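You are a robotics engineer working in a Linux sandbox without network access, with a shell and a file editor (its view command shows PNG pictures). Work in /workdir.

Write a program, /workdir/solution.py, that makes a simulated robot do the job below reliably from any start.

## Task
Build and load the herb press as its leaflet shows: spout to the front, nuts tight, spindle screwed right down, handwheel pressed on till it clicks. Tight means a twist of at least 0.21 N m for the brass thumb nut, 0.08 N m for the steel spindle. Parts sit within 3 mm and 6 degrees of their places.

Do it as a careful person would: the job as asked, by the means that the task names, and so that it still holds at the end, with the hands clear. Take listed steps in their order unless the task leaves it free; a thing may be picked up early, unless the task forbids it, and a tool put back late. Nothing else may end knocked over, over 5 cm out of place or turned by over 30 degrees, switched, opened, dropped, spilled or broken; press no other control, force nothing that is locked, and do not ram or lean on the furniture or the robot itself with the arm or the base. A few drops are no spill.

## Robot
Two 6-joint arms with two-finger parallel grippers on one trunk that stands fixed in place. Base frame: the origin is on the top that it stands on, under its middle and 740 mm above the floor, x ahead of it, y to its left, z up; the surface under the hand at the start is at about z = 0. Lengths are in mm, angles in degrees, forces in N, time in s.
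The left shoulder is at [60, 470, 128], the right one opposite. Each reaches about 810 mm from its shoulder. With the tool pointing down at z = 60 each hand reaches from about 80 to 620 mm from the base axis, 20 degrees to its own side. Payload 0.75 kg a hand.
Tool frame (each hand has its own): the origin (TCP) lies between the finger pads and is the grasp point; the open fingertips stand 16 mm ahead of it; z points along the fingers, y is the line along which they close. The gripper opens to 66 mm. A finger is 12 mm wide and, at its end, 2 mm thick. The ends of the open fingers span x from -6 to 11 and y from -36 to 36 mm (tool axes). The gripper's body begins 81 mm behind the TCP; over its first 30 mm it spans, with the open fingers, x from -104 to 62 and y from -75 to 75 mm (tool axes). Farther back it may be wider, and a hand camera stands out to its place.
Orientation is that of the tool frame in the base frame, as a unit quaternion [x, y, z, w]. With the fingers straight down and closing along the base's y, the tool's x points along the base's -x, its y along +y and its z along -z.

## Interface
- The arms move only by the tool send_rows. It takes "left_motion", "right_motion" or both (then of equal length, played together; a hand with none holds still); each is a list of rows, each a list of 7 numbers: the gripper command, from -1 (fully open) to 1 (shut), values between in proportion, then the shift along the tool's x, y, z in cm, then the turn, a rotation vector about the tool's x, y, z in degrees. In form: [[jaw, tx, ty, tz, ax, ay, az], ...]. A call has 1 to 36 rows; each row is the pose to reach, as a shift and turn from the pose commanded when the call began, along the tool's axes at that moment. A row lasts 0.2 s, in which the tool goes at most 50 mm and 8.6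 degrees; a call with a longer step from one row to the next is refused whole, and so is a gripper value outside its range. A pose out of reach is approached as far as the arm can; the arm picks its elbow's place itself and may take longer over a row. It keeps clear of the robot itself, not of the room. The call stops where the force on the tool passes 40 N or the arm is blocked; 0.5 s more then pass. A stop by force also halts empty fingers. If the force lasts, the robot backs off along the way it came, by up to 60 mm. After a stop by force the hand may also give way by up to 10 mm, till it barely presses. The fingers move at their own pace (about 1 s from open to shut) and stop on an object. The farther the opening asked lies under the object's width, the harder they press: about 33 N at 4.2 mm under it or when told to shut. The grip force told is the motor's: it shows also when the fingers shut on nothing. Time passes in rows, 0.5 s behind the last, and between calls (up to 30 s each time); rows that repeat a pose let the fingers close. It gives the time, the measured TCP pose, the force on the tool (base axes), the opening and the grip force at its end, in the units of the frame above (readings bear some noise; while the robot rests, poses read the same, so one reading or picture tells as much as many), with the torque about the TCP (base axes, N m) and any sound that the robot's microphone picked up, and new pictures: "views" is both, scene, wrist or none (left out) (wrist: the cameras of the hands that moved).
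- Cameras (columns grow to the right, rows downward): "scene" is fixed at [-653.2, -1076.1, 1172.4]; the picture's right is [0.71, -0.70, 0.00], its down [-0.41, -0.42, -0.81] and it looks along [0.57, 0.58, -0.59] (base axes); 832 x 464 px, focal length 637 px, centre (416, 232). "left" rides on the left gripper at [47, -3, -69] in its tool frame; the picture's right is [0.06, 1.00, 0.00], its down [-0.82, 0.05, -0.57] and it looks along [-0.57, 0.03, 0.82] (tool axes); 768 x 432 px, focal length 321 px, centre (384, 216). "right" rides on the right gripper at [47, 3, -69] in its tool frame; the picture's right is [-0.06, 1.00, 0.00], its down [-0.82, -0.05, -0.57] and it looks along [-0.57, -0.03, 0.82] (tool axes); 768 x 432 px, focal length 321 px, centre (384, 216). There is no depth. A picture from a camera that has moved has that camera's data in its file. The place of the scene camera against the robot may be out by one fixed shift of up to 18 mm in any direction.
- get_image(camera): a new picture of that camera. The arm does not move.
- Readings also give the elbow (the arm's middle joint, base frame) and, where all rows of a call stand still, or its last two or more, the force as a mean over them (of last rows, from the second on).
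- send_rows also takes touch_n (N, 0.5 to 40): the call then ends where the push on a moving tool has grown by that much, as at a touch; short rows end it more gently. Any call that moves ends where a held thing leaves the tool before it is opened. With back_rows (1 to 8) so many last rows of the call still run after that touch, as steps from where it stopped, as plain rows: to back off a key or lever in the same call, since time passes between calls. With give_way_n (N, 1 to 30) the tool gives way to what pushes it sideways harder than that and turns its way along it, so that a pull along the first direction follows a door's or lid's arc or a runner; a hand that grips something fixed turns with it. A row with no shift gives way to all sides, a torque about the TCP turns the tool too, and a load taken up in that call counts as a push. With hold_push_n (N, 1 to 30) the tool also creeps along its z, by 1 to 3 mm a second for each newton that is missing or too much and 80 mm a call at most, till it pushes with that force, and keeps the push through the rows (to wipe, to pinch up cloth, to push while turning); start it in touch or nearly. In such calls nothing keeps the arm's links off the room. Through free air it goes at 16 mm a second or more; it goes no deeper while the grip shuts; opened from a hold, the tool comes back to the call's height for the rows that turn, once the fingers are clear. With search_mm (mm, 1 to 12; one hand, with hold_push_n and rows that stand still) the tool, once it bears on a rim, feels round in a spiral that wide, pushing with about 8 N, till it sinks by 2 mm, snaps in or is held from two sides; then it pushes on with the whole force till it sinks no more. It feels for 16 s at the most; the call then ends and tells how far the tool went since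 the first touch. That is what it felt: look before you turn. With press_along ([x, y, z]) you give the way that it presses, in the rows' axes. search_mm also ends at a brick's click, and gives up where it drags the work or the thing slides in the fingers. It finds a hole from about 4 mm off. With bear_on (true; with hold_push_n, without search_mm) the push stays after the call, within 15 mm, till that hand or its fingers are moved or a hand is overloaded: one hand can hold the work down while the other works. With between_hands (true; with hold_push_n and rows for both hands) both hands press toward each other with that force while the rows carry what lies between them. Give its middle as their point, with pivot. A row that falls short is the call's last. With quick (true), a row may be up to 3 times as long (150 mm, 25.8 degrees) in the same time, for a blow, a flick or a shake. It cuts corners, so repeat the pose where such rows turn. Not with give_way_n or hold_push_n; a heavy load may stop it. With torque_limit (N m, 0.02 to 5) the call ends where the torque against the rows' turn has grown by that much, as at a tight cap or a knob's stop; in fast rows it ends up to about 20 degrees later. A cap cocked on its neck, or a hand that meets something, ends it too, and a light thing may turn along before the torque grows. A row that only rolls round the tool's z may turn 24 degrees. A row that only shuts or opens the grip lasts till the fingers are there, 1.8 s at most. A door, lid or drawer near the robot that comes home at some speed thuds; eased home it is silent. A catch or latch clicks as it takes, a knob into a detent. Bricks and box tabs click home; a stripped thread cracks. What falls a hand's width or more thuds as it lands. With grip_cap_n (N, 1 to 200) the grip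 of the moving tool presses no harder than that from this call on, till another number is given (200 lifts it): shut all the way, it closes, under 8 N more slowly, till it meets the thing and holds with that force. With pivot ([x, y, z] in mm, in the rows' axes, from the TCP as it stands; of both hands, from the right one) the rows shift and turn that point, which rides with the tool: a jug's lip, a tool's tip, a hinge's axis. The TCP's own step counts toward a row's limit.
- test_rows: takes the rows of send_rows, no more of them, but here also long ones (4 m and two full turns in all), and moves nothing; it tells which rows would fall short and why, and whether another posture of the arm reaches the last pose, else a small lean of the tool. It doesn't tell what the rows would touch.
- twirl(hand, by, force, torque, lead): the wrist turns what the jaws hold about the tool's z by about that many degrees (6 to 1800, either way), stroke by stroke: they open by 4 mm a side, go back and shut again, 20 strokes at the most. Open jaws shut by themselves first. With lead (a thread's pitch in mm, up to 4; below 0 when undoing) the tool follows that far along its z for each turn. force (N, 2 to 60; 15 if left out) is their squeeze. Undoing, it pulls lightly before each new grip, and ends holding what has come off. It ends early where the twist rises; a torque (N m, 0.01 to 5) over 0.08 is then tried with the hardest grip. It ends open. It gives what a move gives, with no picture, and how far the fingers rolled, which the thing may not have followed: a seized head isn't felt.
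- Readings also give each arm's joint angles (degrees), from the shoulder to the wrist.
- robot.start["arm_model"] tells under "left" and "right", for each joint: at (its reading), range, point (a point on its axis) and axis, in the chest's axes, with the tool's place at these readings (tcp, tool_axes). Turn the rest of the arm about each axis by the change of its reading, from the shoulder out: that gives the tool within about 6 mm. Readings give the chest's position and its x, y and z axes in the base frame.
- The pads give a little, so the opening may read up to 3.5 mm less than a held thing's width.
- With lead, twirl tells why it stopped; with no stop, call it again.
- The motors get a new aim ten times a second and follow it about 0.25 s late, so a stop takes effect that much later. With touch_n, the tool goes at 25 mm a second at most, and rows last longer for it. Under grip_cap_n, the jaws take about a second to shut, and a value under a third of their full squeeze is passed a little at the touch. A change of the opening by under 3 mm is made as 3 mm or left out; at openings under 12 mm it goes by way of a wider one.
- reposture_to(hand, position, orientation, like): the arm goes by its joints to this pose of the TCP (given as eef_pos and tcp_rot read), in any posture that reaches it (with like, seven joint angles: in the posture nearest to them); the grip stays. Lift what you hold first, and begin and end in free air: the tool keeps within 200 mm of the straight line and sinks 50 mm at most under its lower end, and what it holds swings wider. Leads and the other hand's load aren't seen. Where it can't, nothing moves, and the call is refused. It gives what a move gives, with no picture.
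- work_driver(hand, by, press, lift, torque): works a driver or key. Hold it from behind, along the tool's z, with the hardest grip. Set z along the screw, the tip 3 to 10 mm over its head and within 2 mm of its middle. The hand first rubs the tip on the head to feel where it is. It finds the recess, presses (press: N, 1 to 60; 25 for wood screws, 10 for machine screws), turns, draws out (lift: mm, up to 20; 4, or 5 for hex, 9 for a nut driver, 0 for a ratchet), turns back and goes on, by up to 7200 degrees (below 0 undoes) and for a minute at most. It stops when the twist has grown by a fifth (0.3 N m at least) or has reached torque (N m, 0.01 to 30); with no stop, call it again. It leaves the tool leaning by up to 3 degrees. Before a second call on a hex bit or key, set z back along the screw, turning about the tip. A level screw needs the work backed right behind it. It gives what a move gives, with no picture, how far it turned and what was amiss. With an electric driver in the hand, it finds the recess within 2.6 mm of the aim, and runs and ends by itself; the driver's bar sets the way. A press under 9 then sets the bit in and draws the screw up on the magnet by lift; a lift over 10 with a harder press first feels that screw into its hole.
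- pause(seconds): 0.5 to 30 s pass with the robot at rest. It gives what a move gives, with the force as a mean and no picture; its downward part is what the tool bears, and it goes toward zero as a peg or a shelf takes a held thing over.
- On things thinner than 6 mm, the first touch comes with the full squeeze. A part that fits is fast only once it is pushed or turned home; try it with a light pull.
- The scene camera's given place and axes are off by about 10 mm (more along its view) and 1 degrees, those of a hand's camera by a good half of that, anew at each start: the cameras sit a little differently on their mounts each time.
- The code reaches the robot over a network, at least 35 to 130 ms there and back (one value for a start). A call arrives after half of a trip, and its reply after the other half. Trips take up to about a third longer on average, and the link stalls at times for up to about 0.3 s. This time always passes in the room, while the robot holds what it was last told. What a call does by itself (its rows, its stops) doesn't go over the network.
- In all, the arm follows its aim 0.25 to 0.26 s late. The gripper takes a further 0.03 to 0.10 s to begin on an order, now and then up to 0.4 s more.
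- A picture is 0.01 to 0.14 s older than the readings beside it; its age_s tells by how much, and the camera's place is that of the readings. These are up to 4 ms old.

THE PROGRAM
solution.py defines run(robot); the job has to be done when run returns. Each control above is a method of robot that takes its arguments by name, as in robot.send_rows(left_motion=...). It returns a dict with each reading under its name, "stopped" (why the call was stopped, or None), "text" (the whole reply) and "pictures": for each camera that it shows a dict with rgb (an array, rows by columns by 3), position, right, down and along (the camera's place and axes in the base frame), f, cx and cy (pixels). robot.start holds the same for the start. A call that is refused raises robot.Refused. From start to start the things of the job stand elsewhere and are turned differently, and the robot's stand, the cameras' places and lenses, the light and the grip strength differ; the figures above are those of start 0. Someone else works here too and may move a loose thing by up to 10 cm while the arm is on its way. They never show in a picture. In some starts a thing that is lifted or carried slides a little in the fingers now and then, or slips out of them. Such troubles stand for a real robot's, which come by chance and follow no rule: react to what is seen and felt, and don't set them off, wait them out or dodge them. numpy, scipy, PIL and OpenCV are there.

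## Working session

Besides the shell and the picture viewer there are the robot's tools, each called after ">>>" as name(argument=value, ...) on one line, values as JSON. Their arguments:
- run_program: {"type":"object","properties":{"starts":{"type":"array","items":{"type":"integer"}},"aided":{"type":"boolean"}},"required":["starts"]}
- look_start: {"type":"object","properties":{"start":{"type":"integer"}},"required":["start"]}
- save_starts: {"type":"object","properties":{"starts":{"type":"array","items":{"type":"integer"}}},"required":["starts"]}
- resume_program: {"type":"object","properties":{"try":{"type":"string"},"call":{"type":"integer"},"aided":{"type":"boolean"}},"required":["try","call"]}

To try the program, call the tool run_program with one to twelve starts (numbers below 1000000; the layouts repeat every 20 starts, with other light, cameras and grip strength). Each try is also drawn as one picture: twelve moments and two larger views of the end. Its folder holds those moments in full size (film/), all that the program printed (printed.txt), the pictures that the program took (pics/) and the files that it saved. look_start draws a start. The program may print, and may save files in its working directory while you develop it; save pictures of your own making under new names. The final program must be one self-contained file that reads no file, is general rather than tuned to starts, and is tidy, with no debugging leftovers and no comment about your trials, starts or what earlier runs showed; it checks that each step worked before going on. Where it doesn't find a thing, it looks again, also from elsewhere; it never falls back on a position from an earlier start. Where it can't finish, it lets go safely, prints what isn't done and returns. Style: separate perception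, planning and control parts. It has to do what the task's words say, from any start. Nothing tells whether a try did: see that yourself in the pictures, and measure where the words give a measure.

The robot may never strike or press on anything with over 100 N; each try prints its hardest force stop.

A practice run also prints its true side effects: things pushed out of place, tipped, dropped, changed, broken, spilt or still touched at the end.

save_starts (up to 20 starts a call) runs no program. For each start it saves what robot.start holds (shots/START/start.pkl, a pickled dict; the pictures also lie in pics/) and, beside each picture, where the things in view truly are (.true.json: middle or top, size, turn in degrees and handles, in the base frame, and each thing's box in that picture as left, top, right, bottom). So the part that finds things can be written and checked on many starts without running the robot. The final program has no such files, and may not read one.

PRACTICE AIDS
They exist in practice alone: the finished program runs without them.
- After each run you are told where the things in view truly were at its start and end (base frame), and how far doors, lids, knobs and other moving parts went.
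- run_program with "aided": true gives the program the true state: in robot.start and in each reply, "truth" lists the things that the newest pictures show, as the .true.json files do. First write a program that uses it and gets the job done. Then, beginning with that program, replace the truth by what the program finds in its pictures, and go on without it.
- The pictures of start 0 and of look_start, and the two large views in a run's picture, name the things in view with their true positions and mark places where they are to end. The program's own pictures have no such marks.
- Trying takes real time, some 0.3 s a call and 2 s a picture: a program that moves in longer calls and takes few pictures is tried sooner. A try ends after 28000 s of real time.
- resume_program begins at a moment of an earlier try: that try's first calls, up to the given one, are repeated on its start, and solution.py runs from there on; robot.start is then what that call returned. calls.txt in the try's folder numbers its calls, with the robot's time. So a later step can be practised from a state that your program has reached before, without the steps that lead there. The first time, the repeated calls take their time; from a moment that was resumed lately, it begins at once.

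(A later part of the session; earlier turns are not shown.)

```bash
cd /workdir && cat src/a_geometry.py src/b1_robot_model.py src/b2_things.py
```

```text
"""Builds and loads the herb press with two arms.

The file has five parts: geometry, models of the things, perception, planning and control;
the job that uses them comes last. Lengths are in mm and angles in radians unless noted.
"""
import contextlib
import functools
import itertools
import math
from collections import Counter
from dataclasses import dataclass, field

import cv2
import numpy as np
from scipy import linalg, ndimage
from scipy.spatial import ConvexHull, cKDTree
from scipy.spatial.transform import Rotation

# ======================================================================================
# Geometry
# ======================================================================================

DEG = np.pi / 180
UP = np.array([0.0, 0.0, 1.0])


def unit(v):
    v = np.asarray(v, float)
    return v / (np.linalg.norm(v, axis=-1, keepdims=True) + 1e-12)


def wrap(angle):
    return (angle + np.pi) % (2 * np.pi) - np.pi


def rot_x(a):
    c, s = math.cos(a), math.sin(a)
    return np.array([[1, 0, 0], [0, c, -s], [0, s, c]])


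def rot_y(a):
    c, s = math.cos(a), math.sin(a)
    return np.array([[c, 0, s], [0, 1, 0], [-s, 0, c]])


def rot_z(a):
    c, s = math.cos(a), math.sin(a)
    return np.array([[c, -s, 0], [s, c, 0], [0, 0, 1]])


def rot_exp(vector):
    return Rotation.from_rotvec(vector).as_matrix()


def rot_log(matrix):
    return Rotation.from_matrix(matrix).as_rotvec()


def rot_between(a, b):
    """The shortest turn that takes direction a to direction b."""
    a, b = unit(a), unit(b)
    axis = np.cross(a, b)
    return rot_exp(unit(axis) * np.arctan2(np.linalg.norm(axis), a @ b))


def frame(position=(0, 0, 0), rotation=None):
    pose = np.eye(4)
    pose[:3, 3] = position
    if rotation is not None:
        pose[:3, :3] = rotation
    return pose


def inverse(pose):
    return frame(-pose[:3, :3].T @ pose[:3, 3], pose[:3, :3].T)


def carry(pose, points):
    return np.asarray(points, float) @ pose[:3, :3].T + pose[:3, 3]


def motion(twist, pivot):
    """The rigid motion that turns by twist[3:] about the pivot and shifts by twist[:3]."""
    turn = rot_exp(twist[3:])
    return frame(pivot - turn @ pivot + twist[:3], turn)


def twist_between(start, end):
    """Shift and turn, in the outer frame's axes, that lead from one pose to another."""
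    return np.r_[end[:3, 3] - start[:3, 3], rot_log(end[:3, :3] @ start[:3, :3].T)]


def displaced(pose, twist):
    return motion(np.asarray(twist, float), pose[:3, 3]) @ pose


def shifted(pose, shift):
    return frame(shift) @ pose


def tilt_of(pose):
    """The angle between a pose's z axis and the vertical."""
    return np.arccos(np.clip(pose[2, 2], -1, 1))


def yaw_of(pose):
    return np.arctan2(pose[1, 0], pose[0, 0])


def spread(shift, turn):
    """A pose covariance from standard deviations: mm and degrees, one or three of each."""
    return np.diag(np.r_[np.broadcast_to(shift, 3), np.broadcast_to(turn, 3) * DEG] ** 2)


def stations(low, high, step):
    """Evenly spaced values from low to high, no more than a step apart."""
    return np.linspace(low, high, int(np.ceil((high - low) / step)) + 1)


class Tube:
    """An upright solid or hollow cylinder."""

    def __init__(self, radius, z0, z1, bore=0.0, at=(0, 0)):
        self.radius, self.bore, self.z0, self.z1 = radius, bore, z0, z1
        self.at = np.array(at, float)

    def crossed(self, eye, rays, far, grow):
        """Which of the segments from eye to eye + far * ray run through the solid."""
        dz = np.where(np.abs(rays[:, 2]) < 1e-9, 1e-9, rays[:, 2])
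        ta, tb = (self.z0 - grow - eye[2]) / dz, (self.z1 + grow - eye[2]) / dz
        t0, t1 = np.maximum(np.minimum(ta, tb), 0), np.minimum(np.maximum(ta, tb), far)
        origin = eye[:2] - self.at
        a = rays[:, 0] ** 2 + rays[:, 1] ** 2 + 1e-12
        b = rays[:, :2] @ origin

        def squared(t):
            return a * t * t + 2 * b * t + origin @ origin

        nearest = squared(np.clip(-b / a, t0, t1))
        farthest = np.maximum(squared(t0), squared(t1))
        inner = max(self.bore - grow, 0) if self.bore else 0
        return (t1 > t0) & (nearest < (self.radius + grow) ** 2) & (farthest > inner ** 2)

    def distance(self, points):
        radial = np.hypot(points[:, 0] - self.at[0], points[:, 1] - self.at[1])
        across = radial - self.radius
        if self.bore:
            across = np.maximum(across, self.bore - radial)
        along = np.maximum(self.z0 - points[:, 2], points[:, 2] - self.z1)
        outside = np.hypot(np.maximum(across, 0), np.maximum(along, 0))
        return outside + np.minimum(np.maximum(across, along), 0)

    def surface(self, step):
        """Points on the wall and on the top."""
        circles = [(self.radius, z) for z in stations(self.z0, self.z1, step)]
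        circles += [(r, self.z1) for r in stations(self.bore, self.radius, step)[:-1]]
        return np.array([(*self.at + r * np.array([math.cos(a), math.sin(a)]), z) for r, z in circles
                         for a in stations(0, 2 * np.pi, min(step / (r + 1e-3), 1.1))[1:]])


class Hull:
    """The convex hull of some corners."""

    def __init__(self, corners):
        self.corners = np.array(corners, float)
        self.planes = np.unique(ConvexHull(self.corners).equations.round(6), axis=0)

    def crossed(self, eye, rays, far, grow):
        height = self.planes[:, :3] @ eye + self.planes[:, 3] - grow
        slope = rays @ self.planes[:, :3].T
        slope = np.where(np.abs(slope) < 1e-9, 1e-9, slope)
        t = -height / slope
        enter = np.where(slope < 0, t, 0).max(axis=1)
        leave = np.where(slope > 0, t, np.inf).min(axis=1)
        return np.minimum(leave, far) > np.maximum(enter, 0)

    def distance(self, points):
        return (points @ self.planes[:, :3].T + self.planes[:, 3]).max(axis=1)

    def surface(self, step):
        """The corners, and points on those faces that are square to the axes."""
        axes = [stations(low, high, step) for low, high in zip(self.corners.min(axis=0), self.corners.max(axis=0))]
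        points = np.array(list(itertools.product(*axes)))
        return np.vstack([self.corners, points[np.abs(self.distance(points)) < 0.01]])


def block(xs, ys, zs):
    return Hull(list(itertools.product(xs, ys, zs)))


class Shape:
    """A rigid thing: solids that hide and obstruct, and the edges that a camera can see.

    tint is the direction in colour space in which the thing differs from what is behind it;
    without one, any change of colour counts as its outline. ripple tells how far the true
    outline strays from the modelled one. A soft thing shows no edges but its silhouette.
    """

    def __init__(self, tint=None, spacing=1.5, ripple=0.0, soft=False):
        self.tint = np.zeros(3) if tint is None else unit(tint)
        self.spacing, self.ripple, self.soft = spacing, ripple, soft
        self.solids, self.barrels = [], []
        self.points, self.tangents = np.zeros((0, 3)), np.zeros((0, 3))
        self.tinted = np.zeros(0, bool)

    def _add(self, points, tangents, tinted):
        self.points = np.vstack([self.points, points])
        self.tangents = np.vstack([self.tangents, np.broadcast_to(tangents, points.shape)])
        self.tinted = np.r_[self.tinted, np.full(len(points), tinted)]
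        return self

    def _fractions(self, length):
        count = max(int(round(length) / self.spacing), 3)
        return (np.arange(count) + 0.5) / count

    def solid(self, *solids):
        self.solids += solids
        return self

    def ring(self, radius, z, at=(0, 0), tinted=True):
        angles = 2 * np.pi * self._fractions(max(2 * np.pi * round(radius), 12 * self.spacing))
        c, s = np.cos(angles), np.sin(angles)
        points = np.c_[at[0] + radius * c, at[1] + radius * s, np.full(len(c), z)]
        return self._add(points, np.c_[-s, c, 0 * c], tinted)

    def line(self, a, b, tinted=True):
        a, b = np.array(a, float), np.array(b, float)
        return self._add(a + np.outer(self._fractions(np.linalg.norm(b - a)), b - a), unit(b - a), tinted)

    def barrel(self, radius, a, b, tinted=True):
        """The two side lines of a cylinder from a to b, which depend on the viewpoint."""
        a, b = np.array(a, float), np.array(b, float)
        spine = a + np.outer(self._fractions(np.linalg.norm(b - a)), b - a)
        self.barrels.append((radius, spine, unit(b - a), tinted))
        return self

    def drum(self, radius, z0, z1, bore=0.0, at=(0, 0), foot=True, tinted=True):
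        """An upright cylinder with its rims and side lines."""
        self.solid(Tube(radius, z0, z1, bore, at)).ring(radius, z1, at, tinted)
        self.barrel(radius, (*at, z0), (*at, z1), tinted)
        if foot:
            self.ring(radius, z0, at, tinted)
        return self.ring(bore, z1, at, tinted) if bore else self

    def slab(self, xs, ys, zs):
        """A box with its twelve edges."""
        self.solid(block(xs, ys, zs))
        for a, b in itertools.combinations(itertools.product(xs, ys, zs), 2):
            if sum(p != q for p, q in zip(a, b)) == 1:
                self.line(a, b)
        return self

    def cloud(self):
        return np.vstack([solid.surface(6.0) for solid in self.solids])

    def corners(self):
        return self.cloud[ConvexHull(self.cloud).vertices]

    def edges(self, eye):
        """Edge points, their tangents and tint flags, as seen from eye in the shape's frame."""
        points, tangents, tinted = [self.points], [self.tangents], [self.tinted]
        for radius, spine, axis, flag in self.barrels:
            toward = eye - spine[0]
            toward = toward - axis * (toward @ axis)
            lean = min(radius / (np.linalg.norm(toward) + 1e-9), 0.99)
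            for side in (-1, 1):
                normal = lean * unit(toward) + side * np.sqrt(1 - lean ** 2) * np.cross(axis, unit(toward))
                points.append(spine + radius * normal)
                tangents.append(np.broadcast_to(axis, spine.shape))
                tinted.append(np.full(len(spine), flag))
        return np.vstack(points), np.vstack(tangents), np.concatenate(tinted)


@dataclass
class Body:
    """A shape at a pose."""
    shape: Shape
    pose: np.ndarray = field(default_factory=frame)

    @property
    def cloud(self):
        return carry(self.pose, self.shape.cloud)

    @property
    def bounds(self):
        corners = carry(self.pose, self.shape.corners)
        return corners.min(axis=0), corners.max(axis=0)

    def moved(self, by):
        return Body(self.shape, by @ self.pose)

    def crossed(self, eye, rays, far, grow=0.0):
        eye, rays = carry(inverse(self.pose), eye), rays @ self.pose[:3, :3]
        hit = np.zeros(len(rays), bool)
        for solid in self.shape.solids:
            hit |= solid.crossed(eye, rays, far, grow)
        return hit

    def distance(self, points):
        points = carry(inverse(self.pose), points)
        return np.min([solid.distance(points) for solid in self.shape.solids], axis=0)


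# ======================================================================================
# Models: the robot
# ======================================================================================

FULL_GAP = 66.0
FINGERTIP = 16.0
FINGERTIPS = np.array([0, 0, FINGERTIP - 4])
FINGERS_DOWN = np.diag([-1.0, 1.0, -1.0])


def camera_mount(side):
    """The nominal pose of a hand's camera in its tool frame."""
    sign = 1 if side == "left" else -1
    along = unit([-0.5735, sign * 0.0345, 0.8185])
    down = unit(np.cross(along, [sign * 0.06, 0.9982, 0]))
    return frame([47.8, -sign * 2.8, -68.1], np.c_[np.cross(down, along), down, along])


def finger_solids(gap):
    solids = []
    for side in (-1, 1):
        tip = [(x, y, FINGERTIP) for x in (-1.5, 8.4) for y in (0, 1.85)]
        knuckle = [(x, y, -35) for x in (-20.2, 18.5) for y in (5.2, 24.4)]
        heel = [(x, y, -52) for x in (-28, 28) for y in (3, 30)]
        root = [(x, y, -81) for x in (-22, 22) for y in (3, 30)]
        for corners in (tip + knuckle, knuckle + heel + root):
            solids.append(Hull([(x, side * (gap / 2 + y), z) for x, y, z in corners]))
    return solids


@functools.lru_cache(maxsize=200)
def finger_shape(gap):
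    """The fingers at an opening, with the edges that the hand's own camera sees."""
    shape = Shape((-1, -1, -1), 1.0).solid(*finger_solids(gap))
    for side in (-1, 1):
        inner, outer = side * gap / 2, side * (gap / 2 + 1.85)
        shape.line((-2.1, inner + side * 0.16, 14.5), (-19.6, inner + side * 5.08, -33.5))
        shape.line((0.0, inner, FINGERTIP), (6.9, inner, FINGERTIP))
        shape.line((8.7, outer + side * 0.68, 14.5), (15.5, outer + side * 15.75, -19.7))
    return shape


# The gripper behind its fingers, in the tool frame: rail, camera, the housing opposite it, and wrist.
PALM = Shape().solid(block((-26, 26), (-75, 75), (-118, -81)), block((36, 64), (-16, 16), (-92, -62)),
                     block((-106, -30), (-24, 24), (-158, -100)), block((-34, 40), (-34, 34), (-230, -81)))
POLE = [Body(Shape().solid(Tube(48, 0, 45))), Body(Shape().solid(Tube(24, 0, 620)), frame(rotation=rot_y(-12 * DEG)))]


class Linkage:
    """The kinematics of one arm: waist, shoulder, elbow and a wrist whose three axes meet."""

    UPPER_ARM, CRANK, FOREARM, HAND, REACH = 305.85, 11.227 * DEG, 300.0, 199.8, 599.0
    LOW = np.array([-76, -90, 0, -120, 9, -172]) * DEG
    HIGH = np.array([76, 68, 165, 120, 124, 172]) * DEG

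    def __init__(self, shoulder):
        self.shoulder = np.array(shoulder, float)

    def chain(self, q):
        """The tool's pose, and a point on and the direction of each joint's axis."""
        waist = rot_z(q[0])
        elbow = self.shoulder + self.UPPER_ARM * waist @ rot_y(q[1] + self.CRANK)[:, 2]
        forearm = waist @ rot_y(q[1] + q[2])
        wrist = elbow + self.FOREARM * forearm[:, 2]
        rolled = forearm @ rot_z(q[3])
        tool = rolled @ rot_y(q[4]) @ rot_z(q[5])
        points = np.array([self.shoulder, self.shoulder, elbow, wrist, wrist, wrist])
        axes = np.array([UP, waist[:, 1], waist[:, 1], forearm[:, 2], rolled[:, 1], tool[:, 2]])
        return frame(wrist + self.HAND * tool[:, 2], tool), points, axes

    def forward(self, q):
        return self.chain(q)[0]

    def jacobian(self, q, point=None):
        """The twist at a point (the TCP if none is given) that each joint causes."""
        pose, points, axes = self.chain(q)
        return np.vstack([np.cross(axes, (pose[:3, 3] if point is None else point) - points).T, axes.T])

    def solve(self, pose):
        """The joint angles for a tool pose, elbow up; beyond reach the arm is stretched out."""
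        wrist = self.wrist(pose) - self.shoulder
        upper, fore = self.UPPER_ARM, self.FOREARM
        bend = math.acos(min(max((wrist @ wrist - upper ** 2 - fore ** 2) / (2 * upper * fore), -1), 1))
        waist = math.atan2(wrist[1], wrist[0])
        lean = (math.atan2(math.hypot(wrist[0], wrist[1]), wrist[2])
                - math.atan2(fore * math.sin(bend), upper + fore * math.cos(bend)))
        rest = (rot_z(waist) @ rot_y(lean + bend)).T @ pose[:3, :3]
        return np.array([waist, lean - self.CRANK, bend + self.CRANK, math.atan2(rest[1, 2], rest[0, 2]),
                         math.acos(min(max(rest[2, 2], -1), 1)), math.atan2(rest[2, 1], -rest[2, 0])])

    def wrist(self, pose):
        return pose[:3, 3] - self.HAND * pose[:3, 2]

    def leant(self, pose, pivot):
        """The pose, leant about a point as little as it takes for the wrist to be within reach."""
        home, back = self.shoulder - pivot, self.wrist(pose) - pivot
        most = (home @ home + back @ back - self.REACH ** 2) / (2 * np.linalg.norm(home) * np.linalg.norm(back))
        excess = np.arccos(np.clip(unit(home) @ unit(back), -1, 1)) - np.arccos(np.clip(most, -1, 1))
        return pose if excess <= 0 else motion(np.r_[0, 0, 0, excess * unit(np.cross(back, home))], pivot) @ pose
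# ======================================================================================
# Models: the press and its parts (each with its origin at the middle of its underside)
# ======================================================================================

PLATE_TOP, BOARD_TOP, PEDESTAL_TOP = 14.0, 10.0, 22.0
ROD_Y, ROD_TOP = 72.0, 142.5
BLUE, BRASS = (-1, 0, 1), (1, 0.7, -1.2)


def base_shapes():
    """The blue plate with its lugs, and the rods, pins and bolts on it."""
    plate, fittings = Shape(BLUE, 2.5).slab((-57.2, 57.2), (-94, 94), (3.5, PLATE_TOP - 1)), Shape()
    for side in (-1, 1):
        plate.solid(block((-11.7, 11.7), (side * 94, side * 115.3), (0, 4.8)))
        for z in (1, 4.8):
            plate.line((-11.7, side * 115.3, z), (11.7, side * 115.3, z))
            for x in (-11.7, 11.7):
                plate.line((x, side * 115.3, z), (x, side * 95, z))
        rod = (0, side * ROD_Y)
        fittings.solid(Tube(3.76, PLATE_TOP, ROD_TOP - 1, at=rod)).barrel(3.76, (*rod, 15), (*rod, 138))
        fittings.ring(3.06, ROD_TOP, rod).ring(4.6, 7.6, (0, side * 105.7))
        for pin in ((-37.76, side * 37.76), (37.76, side * 37.76)):
            fittings.solid(Tube(3, 13, 20, at=pin)).ring(3, 13, pin).barrel(3, (*pin, 13), (*pin, 18))
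    return plate, fittings


BASE_SHAPES = base_shapes()


def pan_shape():
    shape = Shape(None, 2.0).solid(Tube(48.9, 0, 19.5, 46), Tube(48, 0, 5), Tube(2.5, 0, 8.7),
                                   block((-70, -49), (-4, 4), (8.5, 16.5)))
    return shape.ring(48.9, 19.5).ring(46, 19.5).ring(44.6, 5).ring(2.8, 9).barrel(5.3, (-69, 0, 12.5), (-51, 0, 12.5))


def sieve_shape():
    return Shape(BRASS).drum(29.94, 0, 10, 27.2).solid(Tube(29, 0, 4.8, 4.47)).ring(4.47, 4.8).ring(26.2, 4.8)


def cylinder_shape():
    shape = Shape().solid(Tube(25.4, 0, 57, 23.3), Tube(25.4, 57, 60, 24.7)).barrel(25.4, (0, 0, 2), (0, 0, 58))
    return shape.ring(25.35, 60).ring(23.3, 57).ring(23.3, 0).ring(25.4, 0.5)


def bag_shape():
    return Shape((-0.3, -0.6, -1), ripple=0.2, soft=True).drum(21.4, 4.5, 15.2).solid(Tube(17, 0, 19.5))


def divider_shape():
    return Shape((1, 1, 1)).solid(Tube(22, 1.45, 5.3)).ring(22, 5.3).ring(22, 1.45)


def ram_shape():
    shape = Shape().solid(Tube(22.33, 0, 8.5), Tube(9.08, 0, 29.2))
    return shape.ring(22.33, 8.5).ring(9.08, 8.5).ring(7.95, 30).barrel(9.08, (0, 0, 10), (0, 0, 29))


def pillar_shape():
    shape = Shape((-1, -1, -1)).solid(Tube(8.84, 0, 97.5, 5.7))
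    return shape.ring(8.84, 97.5).ring(5.7, 98).ring(8.84, 0.5).barrel(8.84, (0, 0, 1), (0, 0, 97))


def beam_shape():
    shape = Shape(BLUE, 2.0).slab((-13.9, 13.9), (-87.9, 87.9), (1, 18)).ring(6.42, 18, tinted=False)
    return shape.ring(4.77, 18, (0, ROD_Y), False).ring(4.77, 18, (0, -ROD_Y), False)


def nut_shape():
    return Shape(BRASS, 1.0).drum(13.6, 5.5, 14.6, 3.66).solid(Tube(8, 0, 6, 3.66))


def spindle_shape():
    shape = Shape(None, 1.0).drum(12.5, 51.2, 64.7).solid(Tube(4.7, 60, 74), Tube(5.5, 25, 52), Tube(4.7, 0.5, 30))
    shape.barrel(4.7, (0, 0, 65), (0, 0, 74)).barrel(5.5, (0, 0, 28), (0, 0, 47)).barrel(4.7, (0, 0, 3), (0, 0, 22))
    return shape.ring(3.9, 75)


def handwheel_shape():
    return Shape((1, -1, -0.5), ripple=0.55).drum(26.7, 5, 15.8).solid(Tube(25.3, 5, 18), Tube(10, 0, 6)).ring(25.3, 18)


@dataclass
class Grasp:
    """A pose of the tool in a part's frame; pinch is the point between the pads there."""
    pose: np.ndarray
    pinch: np.ndarray
    width: float
    lean: float


def grasps(top, depth, width, leans=(0, 8, 16, 25, 35, 45), off=0.0, turns=(0,), pad=3.4):
    """Grasps from above that reach depth below the top of two faces, leaning about the closing line."""
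    found = []
    for turn, lean, flip in itertools.product(turns, sorted({*leans, *np.negative(leans)}), (0, np.pi)[:1 + (off > 0)]):
        pinch = rot_z(turn * DEG) @ [0, off, top - depth / 2]
        axes = rot_z(turn * DEG + flip) @ rot_y(-lean * DEG) @ FINGERS_DOWN
        found.append(Grasp(frame(pinch - axes @ [pad, 0, FINGERTIP - depth / 2], axes), pinch, width, lean * DEG))
    return found


def twins(count, height=None):
    """The motions that lay a part onto itself: turns about its axis, and end over end if its height is given."""
    turns = [frame(rotation=rot_z(2 * np.pi * k / count)) for k in range(count)]
    return turns + [frame((0, 0, height), rot_y(np.pi)) @ turn for turn in turns if height]


def lying(lift, tilt=90):
    return frame((0, 0, lift), rot_y(tilt * DEG))


@dataclass(eq=False)
class Kind:
    """What is known of a sort of part.

    face is the height of the surface that shows best from above and tone the range of its
    colour; level is what the part is laid out on, and tipped are its other ways of resting.
    seat is how deep it may stand in a hole or over a peg there. The outline of some flat parts
    doesn't tell how they tilt.
    """
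    name: str
    shape: Shape
    radius: float
    height: float
    face: float
    tone: tuple
    twins: list
    grasps: list
    level: float = 0.0
    tipped: tuple = ()
    seat: float = 10.0
    tilt_shows: bool = True

    @property
    def round(self):
        return len(self.twins) > 4

    @property
    def rests(self):
        """The poses, but for place and heading, in which the part may be found."""
        levels = {0.0, BOARD_TOP, self.level}
        return [frame(z * UP) for z in levels] + [shifted(rest, z * UP) for rest in self.tipped for z in (0, BOARD_TOP)]

    @property
    def span(self):
        """The distance from its middle to its farthest point."""
        return np.linalg.norm(self.shape.corners - [0, 0, self.height / 2], axis=1).max()


# Ranges of redness, blueness and brightness, as logarithms against the table's wood.
WOOD = (-0.04, 0.04), (-0.06, 0.06), (-0.4, 0.4)
SHADED_WOOD = (-0.05, 0.04), (-0.07, 0.07), (-1.5, -0.4)
DARK_WOOD = (0.09, 0.22), (-0.14, 0.02), (-1.1, -0.4)
STEEL = (-0.2, -0.1), (0.12, 0.32), (-0.55, 0.6)
WHITE = (-0.2, -0.07), (0.14, 0.34), (0.1, 0.7)
BLACK = (-0.2, 0.0), (0.0, 0.32), (-2.5, -0.7)
YELLOW = (0.0, 0.2), (-1.15, -0.6), (-0.9, 0.5)
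BROWN = (0.14, 0.27), (-0.45, -0.26), (-1.2, -0.45)
DEEP_BLUE = (-0.75, -0.38), (0.48, 0.8), (-0.9, 0.2)
RED = (0.6, 1.2), (0.03, 0.28), (-1.4, -0.2)

PAN = Kind("drip pan", pan_shape(), 49, 20, 14, STEEL, twins(1),
           grasps(19.5, 11, 3, (0, 10, 20, 30), 47.5, range(0, 360, 12)))
SIEVE = Kind("sieve", sieve_shape(), 30, 10, 8, YELLOW, twins(24), grasps(10, 7, 60, (0, 8, 16, 25)), PEDESTAL_TOP)
CYLINDER = Kind("cylinder", cylinder_shape(), 25.5, 60, 59, SHADED_WOOD, twins(24, 60), grasps(60, 20, 51),
                tipped=(lying(25.5),))
BAG = Kind("herb bag", bag_shape(), 22, 20, 19, BROWN, twins(24, 20), grasps(19, 11, 43), tipped=(lying(21.5),),
           tilt_shows=False)
DIVIDER = Kind("divider", divider_shape(), 22, 6, 5.3, WHITE, twins(24, 6), grasps(6, 4.2, 44, (0, 8, 16)), PEDESTAL_TOP,
               tilt_shows=False)
RAM = Kind("ram", ram_shape(), 22.5, 30, 8.5, STEEL, twins(24), grasps(30, 15, 18))
PILLAR = Kind("pillar", pillar_shape(), 9, 98, 95, BLACK, twins(24, 98), grasps(98, 24, 18), BOARD_TOP, (lying(9),), 27)
BEAM = Kind("crossbeam", beam_shape(), 88, 18, 17, DEEP_BLUE, twins(2, 18), grasps(18, 14, 28, (0, 8, 16, 25), turns=(90,)))
NUT = Kind("thumb nut", nut_shape(), 14, 15, 14, YELLOW, twins(24), grasps(15, 11, 28, (0, 3, 8, 16, 25), pad=0),
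           BOARD_TOP, tilt_shows=False)
SPINDLE = Kind("spindle", spindle_shape(), 13, 75, 64.7, STEEL, twins(24),
               grasps(64.7, 12, 25.5, (0, 2, 4, 8, 16, 25, 35, 45, 52, 60, 70, 81, 91, 102), pad=0),
               BOARD_TOP, (lying(4.7, 81),), 27)
HANDWHEEL = Kind("handwheel", handwheel_shape(), 27.5, 18, 16, RED, twins(24), grasps(17, 12, 54, (0, 8, 16, 25)),
                 tilt_shows=False)
KIT = (PAN, BEAM, CYLINDER, SIEVE, HANDWHEEL, BAG, BAG, DIVIDER, RAM, PILLAR, PILLAR, NUT, NUT, SPINDLE)


@dataclass(eq=False)
class Thing:
    """A part and where it is believed to be or, if it is lost, where it was last."""
    kind: Kind
    pose: np.ndarray
    lost: bool = False

    @property
    def body(self):
        return Body(self.kind.shape, self.pose)

    @property
    def middle(self):
        return carry(self.pose, (0, 0, self.kind.height / 2))

    @property
    def top(self):
        return carry(self.pose, (0, 0, self.kind.height))


@dataclass
class Step:
    """One picture of the leaflet: a part, its place on the base, and how it gets there.

    It is centred on the part of the kind `on`, first meets anything at the height `entry`,
    and is let go at the height `release`, if that is above its place. A threaded part has
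    a pitch and is to be tightened to a twist.
    """
    kind: Kind
    place: tuple
    entry: float
    on: Kind = None
    release: float = None
    pitch: float = None
    twist: float = None


CYLINDER_FLOOR, CYLINDER_TOP, RAM_TOP, BEAM_TOP = 23.0, 83.0, 99.0, 130.0
LEAFLET = (
    Step(PAN, (0, 0, PLATE_TOP), 22),
    Step(SIEVE, (0, 0, 18), 23, PAN),
    Step(CYLINDER, (0, 0, CYLINDER_FLOOR), 28, SIEVE),
    Step(BAG, (0, 0, CYLINDER_FLOOR), CYLINDER_TOP, CYLINDER, CYLINDER_TOP - 6.5),
    Step(DIVIDER, (0, 0, CYLINDER_FLOOR + 20), CYLINDER_TOP, CYLINDER, CYLINDER_TOP - 0.8),
    Step(BAG, (0, 0, CYLINDER_FLOOR + 26), CYLINDER_TOP, CYLINDER, CYLINDER_TOP - 6.5),
    Step(RAM, (0, 0, CYLINDER_FLOOR + 46), CYLINDER_TOP, CYLINDER),
    Step(PILLAR, (0, ROD_Y, PLATE_TOP), ROD_TOP),
    Step(PILLAR, (0, -ROD_Y, PLATE_TOP), ROD_TOP),
    Step(BEAM, (0, 0, BEAM_TOP - 18), ROD_TOP),
    Step(NUT, (0, ROD_Y, BEAM_TOP), ROD_TOP, release=ROD_TOP - 5, pitch=1.25, twist=0.21),
    Step(NUT, (0, -ROD_Y, BEAM_TOP), ROD_TOP, release=ROD_TOP - 5, pitch=1.25, twist=0.21),
    Step(SPINDLE, (0, 0, RAM_TOP), BEAM_TOP, BEAM, BEAM_TOP - 22, pitch=1.75, twist=0.08),
    Step(HANDWHEEL, (0, 0, RAM_TOP + 65), RAM_TOP + SPINDLE.height, SPINDLE, RAM_TOP + 66),
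)
```

```bash
cd /workdir && cat src/c1_edges.py src/c2_calibration.py
```

```text
# ======================================================================================
# Perception: fitting shapes to the edges in a picture
# ======================================================================================

class View:
    """A picture with the pose of its camera (x right, y down, z along the view)."""

    def __init__(self, picture, pose, blockers=()):
        self.rgb = np.ascontiguousarray(picture["rgb"], np.uint8)
        self.focal = float(picture["f"])
        self.centre = np.array([picture["cx"], picture["cy"]]) - 0.5
        self.pose = pose
        self.blockers = list(blockers)
        self._slopes = {}

    @property
    def eye(self):
        return self.pose[:3, 3]

    def project(self, points):
        local = (np.asarray(points, float) - self.eye) @ self.pose[:3, :3]
        depth = np.maximum(local[..., 2], 1e-3)
        return self.centre + self.focal * local[..., :2] / depth[..., None], depth

    def rays(self, pixels):
        flat = (np.asarray(pixels, float) - self.centre) / self.focal
        return np.concatenate([flat, np.ones(flat.shape[:-1] + (1,))], axis=-1) @ self.pose[:3, :3].T

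    def on_level(self, pixels, z):
        """Where the rays through these pixels meet the level plane at height z."""
        rays = self.rays(pixels)
        return self.eye + rays * ((z - self.eye[2]) / np.minimum(rays[..., 2:], -1e-3))

    def within(self, pixels, margin=3):
        size = np.array(self.rgb.shape[1::-1])
        return np.all((pixels > margin) & (pixels < size - 1 - margin), axis=-1)

    def sees(self, points, blockers=()):
        """Which points lie in the picture with nothing known in front of them."""
        pixels, depth = self.project(points)
        seen = self.within(pixels) & (depth > 15)
        for body in (*self.blockers, *blockers):
            seen[seen] = ~body.crossed(self.eye, points[seen] - self.eye, 0.99, 1.0)
        return seen

    def colours(self, pixels):
        return sample(self.rgb, pixels).astype(float)

    def slopes(self, blur):
        """Colour gradients along x and y, as a share of the brightness nearby."""
        if blur not in self._slopes:
            smooth = cv2.GaussianBlur(self.rgb.astype(np.float32), (0, 0), blur)
            level = cv2.GaussianBlur(smooth.mean(axis=2), (0, 0), 7)[..., None] + 40
            gain = max(blur, 1.0) / (8 * level)
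            self._slopes[blur] = (cv2.Sobel(smooth, -1, 1, 0) * gain, cv2.Sobel(smooth, -1, 0, 1) * gain)
        return self._slopes[blur]

    def contrast(self, pixels, normals, tints, blur):
        """Edge strength, 0 to 1, across each sample's normal at each of its trial pixels."""
        gx, gy = (sample(slope, pixels) for slope in self.slopes(blur))
        nx, ny = (normals[:, i, None, None].astype(np.float32) for i in (0, 1))
        across, along = gx * nx + gy * ny, gy * nx - gx * ny
        plain = np.sqrt((across ** 2).sum(axis=2)) * 0.7
        tinted = -(across * tints[:, None, :].astype(np.float32)).sum(axis=2)
        strength = np.where(tints.any(axis=1)[:, None], tinted, plain)
        strength = np.maximum(strength - 0.35 * np.sqrt((along ** 2).sum(axis=2)) - 0.004, 0)
        return strength / (strength + 0.04)


def sample(image, pixels):
    flat = np.clip(pixels, -1, 4000).astype(np.float32).reshape(-1, 2)
    rows = np.pad(flat, ((0, 256 - len(flat) % 256), (0, 0))).reshape(-1, 256, 2)
    values = cv2.remap(image, rows, None, cv2.INTER_LINEAR, borderMode=cv2.BORDER_REPLICATE)
    return values.reshape(-1, 3)[:len(flat)].reshape(np.shape(pixels)[:-1] + (3,))


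@dataclass
class Outline:
    """The edge samples of some bodies that a view should show."""
    points: np.ndarray
    pixels: np.ndarray
    normals: np.ndarray
    tints: np.ndarray
    index: np.ndarray
    total: int

    def __len__(self):
        return len(self.points)


def outline(view, bodies, blockers=(), margin=1.0):
    """Finds the visible edge samples; those on a tinted silhouette get outward normals."""
    eye, columns, total = view.eye, [], 0
    for body in bodies:
        points, tangents, tinted = body.shape.edges(carry(inverse(body.pose), eye))
        points, tangents = carry(body.pose, points), tangents @ body.pose[:3, :3].T
        index = total + np.arange(len(points))
        total += len(points)
        pixels, depth = view.project(points)
        rays = points - eye
        lengths = np.linalg.norm(rays, axis=1)
        sideways = np.cross(rays / lengths[:, None], tangents)
        keep = view.within(pixels) & (depth > 15) & (np.linalg.norm(sideways, axis=1) > 0.15)
        for other in bodies:
            keep &= ~other.crossed(eye, rays, 1 - 1.5 / lengths, -0.25 if other is body else 0.1)
        for other in (*view.blockers, *blockers):
            keep &= ~other.crossed(eye, rays, 1 - 1.5 / lengths, margin)
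        points, pixels, rays, index, tinted = (a[keep] for a in (points, pixels, rays, index, tinted))
        sideways = unit(sideways[keep])
        sign = np.zeros(len(points))
        if body.shape.tint.any():
            alike = [other for other in bodies if other.shape.tint @ body.shape.tint > 0.99]
            for side in (-1, 1):
                covered = [other.crossed(eye, rays + 0.9 * side * sideways, np.inf) for other in alike]
                sign -= side * np.any(covered, axis=0)
        step = view.project(points + tangents[keep] * 0.1)[0] - pixels
        normals = unit(np.c_[-step[:, 1], step[:, 0]])
        outward = view.project(points + 0.1 * sideways * np.where(sign < 0, -1, 1)[:, None])[0] - pixels
        normals *= np.where((normals * outward).sum(axis=1) < 0, -1, 1)[:, None]
        tints, shown = np.outer((sign != 0) & tinted, body.shape.tint), (sign != 0) | (not body.shape.soft)
        columns.append([a[shown] for a in (points, pixels, normals, tints, index)])
    return Outline(*(np.concatenate(column) for column in zip(*columns)), total)


def pixel_jacobian(view, points, pivot):
    """How the pixels of points move with a small twist of them about the pivot."""
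    local = (points - view.eye) @ view.pose[:3, :3]
    axes = view.pose[:3, :3].T
    by_shift = axes[None, :2] - local[:, :2, None] / local[:, 2, None, None] * axes[None, 2:]
    by_shift = by_shift * (view.focal / local[:, 2, None, None])
    return np.concatenate([by_shift, np.cross((points - pivot)[:, None, :], by_shift)], axis=2)


def edge_candidates(view, edges, reach, blur):
    """Offsets along each normal at which the picture has an edge, and their strengths."""
    step = 0.5 if reach < 6 else 1.0
    offsets = np.arange(-reach - step, reach + 1.5 * step, step)
    trial = edges.pixels[:, None] + offsets[None, :, None] * edges.normals[:, None]
    profile = view.contrast(trial, edges.normals, edges.tints, blur)
    before, here, after = profile[:, :-2], profile[:, 1:-1], profile[:, 2:]
    peak = (here > before) & (here >= after)
    fraction = 0.5 * (after - before) / np.maximum(2 * here - before - after, 1e-6)
    return offsets[1:-1] + step * np.where(peak, fraction, 0), np.where(peak, here, 0)


@dataclass
class Fit:
    """The motion that lays bodies onto a picture, and how well the picture bears it out."""
    motion: np.ndarray
    information: np.ndarray
    score: float
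    seen: float
    count: int


NO_FIT = Fit(np.eye(4), np.zeros((6, 6)), 0.0, 0.0, 0)


def best_slides(view, edges, pivot, cov, count):
    """Twists that slide the whole outline to where it meets most edges, best first."""
    mean = pixel_jacobian(view, edges.points, pivot).mean(axis=0)
    play = mean @ cov @ mean.T
    reach = np.minimum(2.8 * np.sqrt(np.diag(play)), 90)
    if reach.max() < 2.5:
        return [np.zeros(6)]
    step, blur = (1.0, 0.8) if reach.max() < 12 else (2.0, 1.5) if reach.max() < 50 else (3.0, 2.2)
    xs, ys = (step * np.arange(-np.ceil(r / step), np.ceil(r / step) + 1) for r in reach)
    slides = np.stack(np.meshgrid(xs, ys), axis=-1)
    flat = slides.reshape(-1, 2)
    some = slice(None, None, len(edges) // 160 + 1)
    trial = edges.pixels[some, None] + flat[None]
    score = view.contrast(trial, edges.normals[some], edges.tints[some], blur).mean(axis=0)
    score = score * np.exp(-0.02 * np.einsum("ni,ij,nj->n", flat, np.linalg.inv(play), flat))
    score = score.reshape(slides.shape[:2])
    peaks = np.argwhere((score == ndimage.maximum_filter(score, 5)) & (score >= 0.7 * score.max()))
    peaks = sorted(map(tuple, peaks), key=lambda p: -score[p])[:count]
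    return [cov @ mean.T @ np.linalg.solve(play, slides[p]) for p in peaks]


def refine(view, bodies, pivot, cov, twist, blockers, widths, size_doubt):
    """Draws an outline onto the edges near it, looking less and less far around.

    A seventh unknown lets the outline swell, so that an error of size isn't taken for one of distance.
    """
    prior, swell = np.linalg.inv(linalg.block_diag(cov, size_doubt ** 2)), 0.0
    for width in widths:
        move = motion(twist, pivot)
        edges = outline(view, [body.moved(move) for body in bodies], blockers)
        if len(edges) < 8:
            return NO_FIT
        offsets, strengths = edge_candidates(view, edges, np.ceil(2.5 * width + 1), 0.8 if width < 3 else 1.5)
        rows = np.einsum("ni,nij->nj", edges.normals, pixel_jacobian(view, edges.points, pivot + twist[:3]))
        rows = np.c_[rows, (rows[:, :3] * (edges.points - edges.points.mean(axis=0))).sum(axis=1)]
        change = np.r_[np.zeros(6), swell]
        for _ in range(4):
            miss = offsets - (rows @ change)[:, None]
            share = strengths ** 2 * np.exp(-0.5 * (miss / width) ** 2)
            weight = share.sum(axis=1) / (share.sum(axis=1) + 0.12)
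            aim = (share * offsets).sum(axis=1) / (share.sum(axis=1) + 1e-9)
            weighted = rows.T * (weight / max(width, 1.3) ** 2)
            information = weighted @ rows
            change = np.linalg.solve(information + prior, weighted @ aim - prior @ np.r_[twist, 0])
        twist, swell = np.r_[twist[:3] + change[:3], rot_log(rot_exp(change[3:6]) @ rot_exp(twist[3:]))], change[6]
    support = (strengths * np.exp(-0.5 * (miss / (width + 0.3)) ** 2)).max(axis=1)
    score = support.mean() * np.exp(-0.004 * np.r_[twist, swell] @ prior @ np.r_[twist, swell])
    return Fit(motion(twist, pivot), information[:6, :6], float(score), len(edges) / edges.total, len(edges))


def fit_bodies(view, bodies, pivot, cov, blockers=(), width=2.5, tries=3, size_doubt=1e-5):
    """Fits bodies that move as one; cov tells how far they may shift and turn about the pivot."""
    edges = outline(view, bodies, blockers)
    if len(edges) < 8:
        return NO_FIT
    finest = 0.8 + bodies[0].shape.ripple * view.focal / view.project(edges.points)[1].mean()
    widths = [max(w, finest) for w in (9, 6, 4, 2.5, 1.6, 1.1, 0.8) if w <= width]
    fits = [refine(view, bodies, pivot, cov, start, blockers, widths, size_doubt)
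            for start in best_slides(view, edges, pivot, cov, tries)]
    return max(fits, key=lambda fit: fit.score * min(fit.count / len(edges), 1) ** 0.5, default=NO_FIT)


# ======================================================================================
# Perception: where a hand truly is
# ======================================================================================

class Calibration:
    """Learns from sightings of the press where a tool truly is at given joint readings.

    Its parameters are the joints' offsets, the sag of four joints under the hand's weight,
    a shift of the whole arm and a displacement of the tool. What they leave unexplained is
    kept as a local correction that fades with the change of posture and with age.
    """

    PRIOR = np.r_[np.array([1.2, 1.0, 1.0, 2.8, 2.0, 2.8]) * DEG, np.full(4, 0.5 * DEG),
                  12, 12, 1.0, 0.35, 0.35, 0.6, 0.15 * DEG, 0.15 * DEG]
    LOCAL_JOINTS = np.array([0.04, 0.06, 0.06, 0.1, 0.1, 0.1]) * DEG
    LOCAL_REACH, MEMORY = 0.3, 36

    def __init__(self, linkage):
        self.linkage = linkage
        self.values = np.zeros(len(self.PRIOR))
        self.sightings = []
        self._weights, self._inverse, self._slopes, self._local = np.zeros(0), np.zeros((0, 0)), [], []

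    def _levers(self, q):
        pose, points, axes = self.linkage.chain(q)
        torques = np.cross(UP, pose[:3, 3] - 100 * pose[:3, 2] - points[1:5])
        return (torques * axes[1:5]).sum(axis=1) / 300

    def _offsets(self, q):
        return self.values[:6] + np.r_[0, self.values[6:10] * self._levers(q), 0]

    def _tool(self):
        return frame(self.values[13:16], rot_exp([*self.values[16:18], 0]))

    def _modelled(self, q):
        return shifted(self.linkage.forward(q + self._offsets(q)) @ self._tool(), self.values[10:13])

    def _slope(self, q):
        """The tool's twist for a change of each parameter."""
        joints, axes = self.linkage.jacobian(q), self.linkage.forward(q)[:3, :3]
        tool = np.block([[axes, np.zeros((3, 2))], [np.zeros((3, 3)), axes[:, :2]]])
        return np.hstack([joints, joints[:, 1:5] * self._levers(q), np.eye(6)[:, :3], tool])

    def _local_root(self, q):
        return np.hstack([self.linkage.jacobian(q) * self.LOCAL_JOINTS, 0.25 * np.eye(6)[:, :3]])

    def _local_link(self, q, age):
        """The covariance of the local correction at q with that at each sighting."""
        postures = np.array([sighting[0] for sighting in self.sightings])
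        ages = np.arange(len(postures))[::-1]
        near = np.exp(-0.5 * ((postures - q) ** 2).sum(axis=1) / self.LOCAL_REACH ** 2 - np.abs(ages - age) / 12)
        return (self._local_root(q) @ np.vstack(self._local).T) * np.repeat(near, 6)

    def _correction(self, q):
        return self._local_link(q, 0) @ self._weights if self.sightings else np.zeros(6)

    def pose(self, q):
        return displaced(self._modelled(q), self._correction(q))

    def rough_joints(self, pose):
        """The joint readings for a true pose, to within a few millimetres."""
        return self.linkage.solve(shifted(pose, -self.values[10:13])) - self.values[:6]

    def slack(self, pose):
        """What an arm has to spare at a pose: the least of degrees in a joint and of mm in reach."""
        q, linkage = self.rough_joints(pose), self.linkage
        reach = np.linalg.norm(linkage.wrist(pose) - self.values[10:13] - linkage.shoulder)
        joints = np.minimum(q - linkage.LOW, linkage.HIGH - q) / DEG * [3, 1, 1, 1, 1, 1] - 5
        return min(joints.min(), linkage.REACH - reach)

    def reachable(self, pose, point=(0, 0, 0)):
        """The pose, leant if need be about a point that rides with the tool."""
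        pose = shifted(pose, -self.values[10:13])
        return shifted(self.linkage.leant(pose, carry(pose, point)), self.values[10:13])

    def posture(self, pose):
        """The joint readings that bring the tool nearest to a pose."""
        return np.clip(self.joints(self.reachable(pose)), self.linkage.LOW, self.linkage.HIGH)

    def joints(self, pose):
        """The joint readings at which the tool truly has this pose."""
        q = self.rough_joints(pose)
        for _ in range(2):
            plain = shifted(displaced(pose, -self._correction(q)), -self.values[10:13]) @ inverse(self._tool())
            q = self.linkage.solve(plain) - self._offsets(q)
        return q

    def doubt(self, q):
        """The covariance of the tool's pose at these readings."""
        slope, root = self._slope(q) * self.PRIOR, self._local_root(q)
        cov = slope @ slope.T + root @ root.T
        if self.sightings:
            link = slope @ self._slopes.T + self._local_link(q, 0)
            cov = cov - link @ self._inverse @ link.T
        return cov + spread(0.3, 0.08)

    def add(self, q, pose, information):
        """Takes in a sighting: the tool's true pose at readings q, and how well it was seen."""
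        noise = np.linalg.inv(0.1 * information + np.linalg.inv(spread(100, 30))) + spread(0.12, 0.05)
        self.sightings.append((q, pose, noise))
        if len(self.sightings) > self.MEMORY:
            del self.sightings[self.MEMORY // 3]
        self._solve()

    def _solve(self):
        postures, poses, noises = zip(*self.sightings)
        self._slopes = np.vstack([self._slope(q) * self.PRIOR for q in postures])
        self._local = [self._local_root(q) for q in postures]
        local = np.vstack([self._local_link(q, len(postures) - 1 - i) for i, q in enumerate(postures)])
        self._inverse = np.linalg.inv(self._slopes @ self._slopes.T + local + linalg.block_diag(*noises))
        for _ in range(3):
            misses = np.concatenate([twist_between(self._modelled(q), pose) for q, pose in zip(postures, poses)])
            self._weights = self._inverse @ (misses + self._slopes @ (self.values / self.PRIOR))
            self.values = self.PRIOR * (self._slopes.T @ self._weights)

    def move_world(self, shift):
        """Follows a shift of the frame in which the sightings were given."""
        self.sightings = [(q, shifted(pose, shift), noise) for q, pose, noise in self.sightings]
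        if self.sightings:
            self._solve()


class Camera:
    """A hand's camera: how it sits on the hand, where that hand is, and how it shows the table's wood."""

    def __init__(self, side, linkage):
        self.side, self.mount = side, camera_mount(side)
        self.calibration = Calibration(linkage)
        self.wood = np.zeros(3)

    def learn_mount(self, shots):
        """Finds the camera's place on the hand from where it sees the fingers."""
        nominal, twists = camera_mount(self.side), []
        for shot in shots:
            view = View(shot.picture, nominal)
            fit = fit_bodies(view, [Body(finger_shape(round(shot.gap, 1)))], view.eye, spread(4, 0.4), width=9)
            twists.append((fit.score, twist_between(nominal, inverse(fit.motion) @ nominal)))
        best = max(score for score, _ in twists)
        self.mount = displaced(nominal, np.median([twist for score, twist in twists if score >= 0.9 * best], axis=0))


class Shot(View):
    """A picture from a hand's camera, placed by the joint readings that go with it."""

    def __init__(self, picture, camera, q, gap):
        super().__init__(picture, None)
        self.picture, self.camera, self.q, self.gap = picture, camera, q, gap
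        self.update()

    def update(self):
        """Places the shot anew by what the calibration has learnt."""
        self.tool = self.camera.calibration.pose(self.q)
        self.pose = self.tool @ self.camera.mount
        self.blockers = [Body(finger_shape(round(self.gap)), self.tool)]

    def doubt(self, point):
        """The covariance, about a point, of the scene's pose as this shot places it."""
        lever = np.eye(6)
        lever[:3, 3:] = np.cross(point - self.tool[:3, 3], np.eye(3))
        return lever @ self.camera.calibration.doubt(self.q) @ lever.T

    def tones(self, points):
        """Redness, blueness and brightness at these points, as logarithms against the table's wood."""
        red, green, blue = np.moveaxis(np.log(self.colours(self.project(points)[0]) + 6), -1, 0)
        return np.stack([red - green, blue - green, green], axis=-1) - self.camera.wood
```

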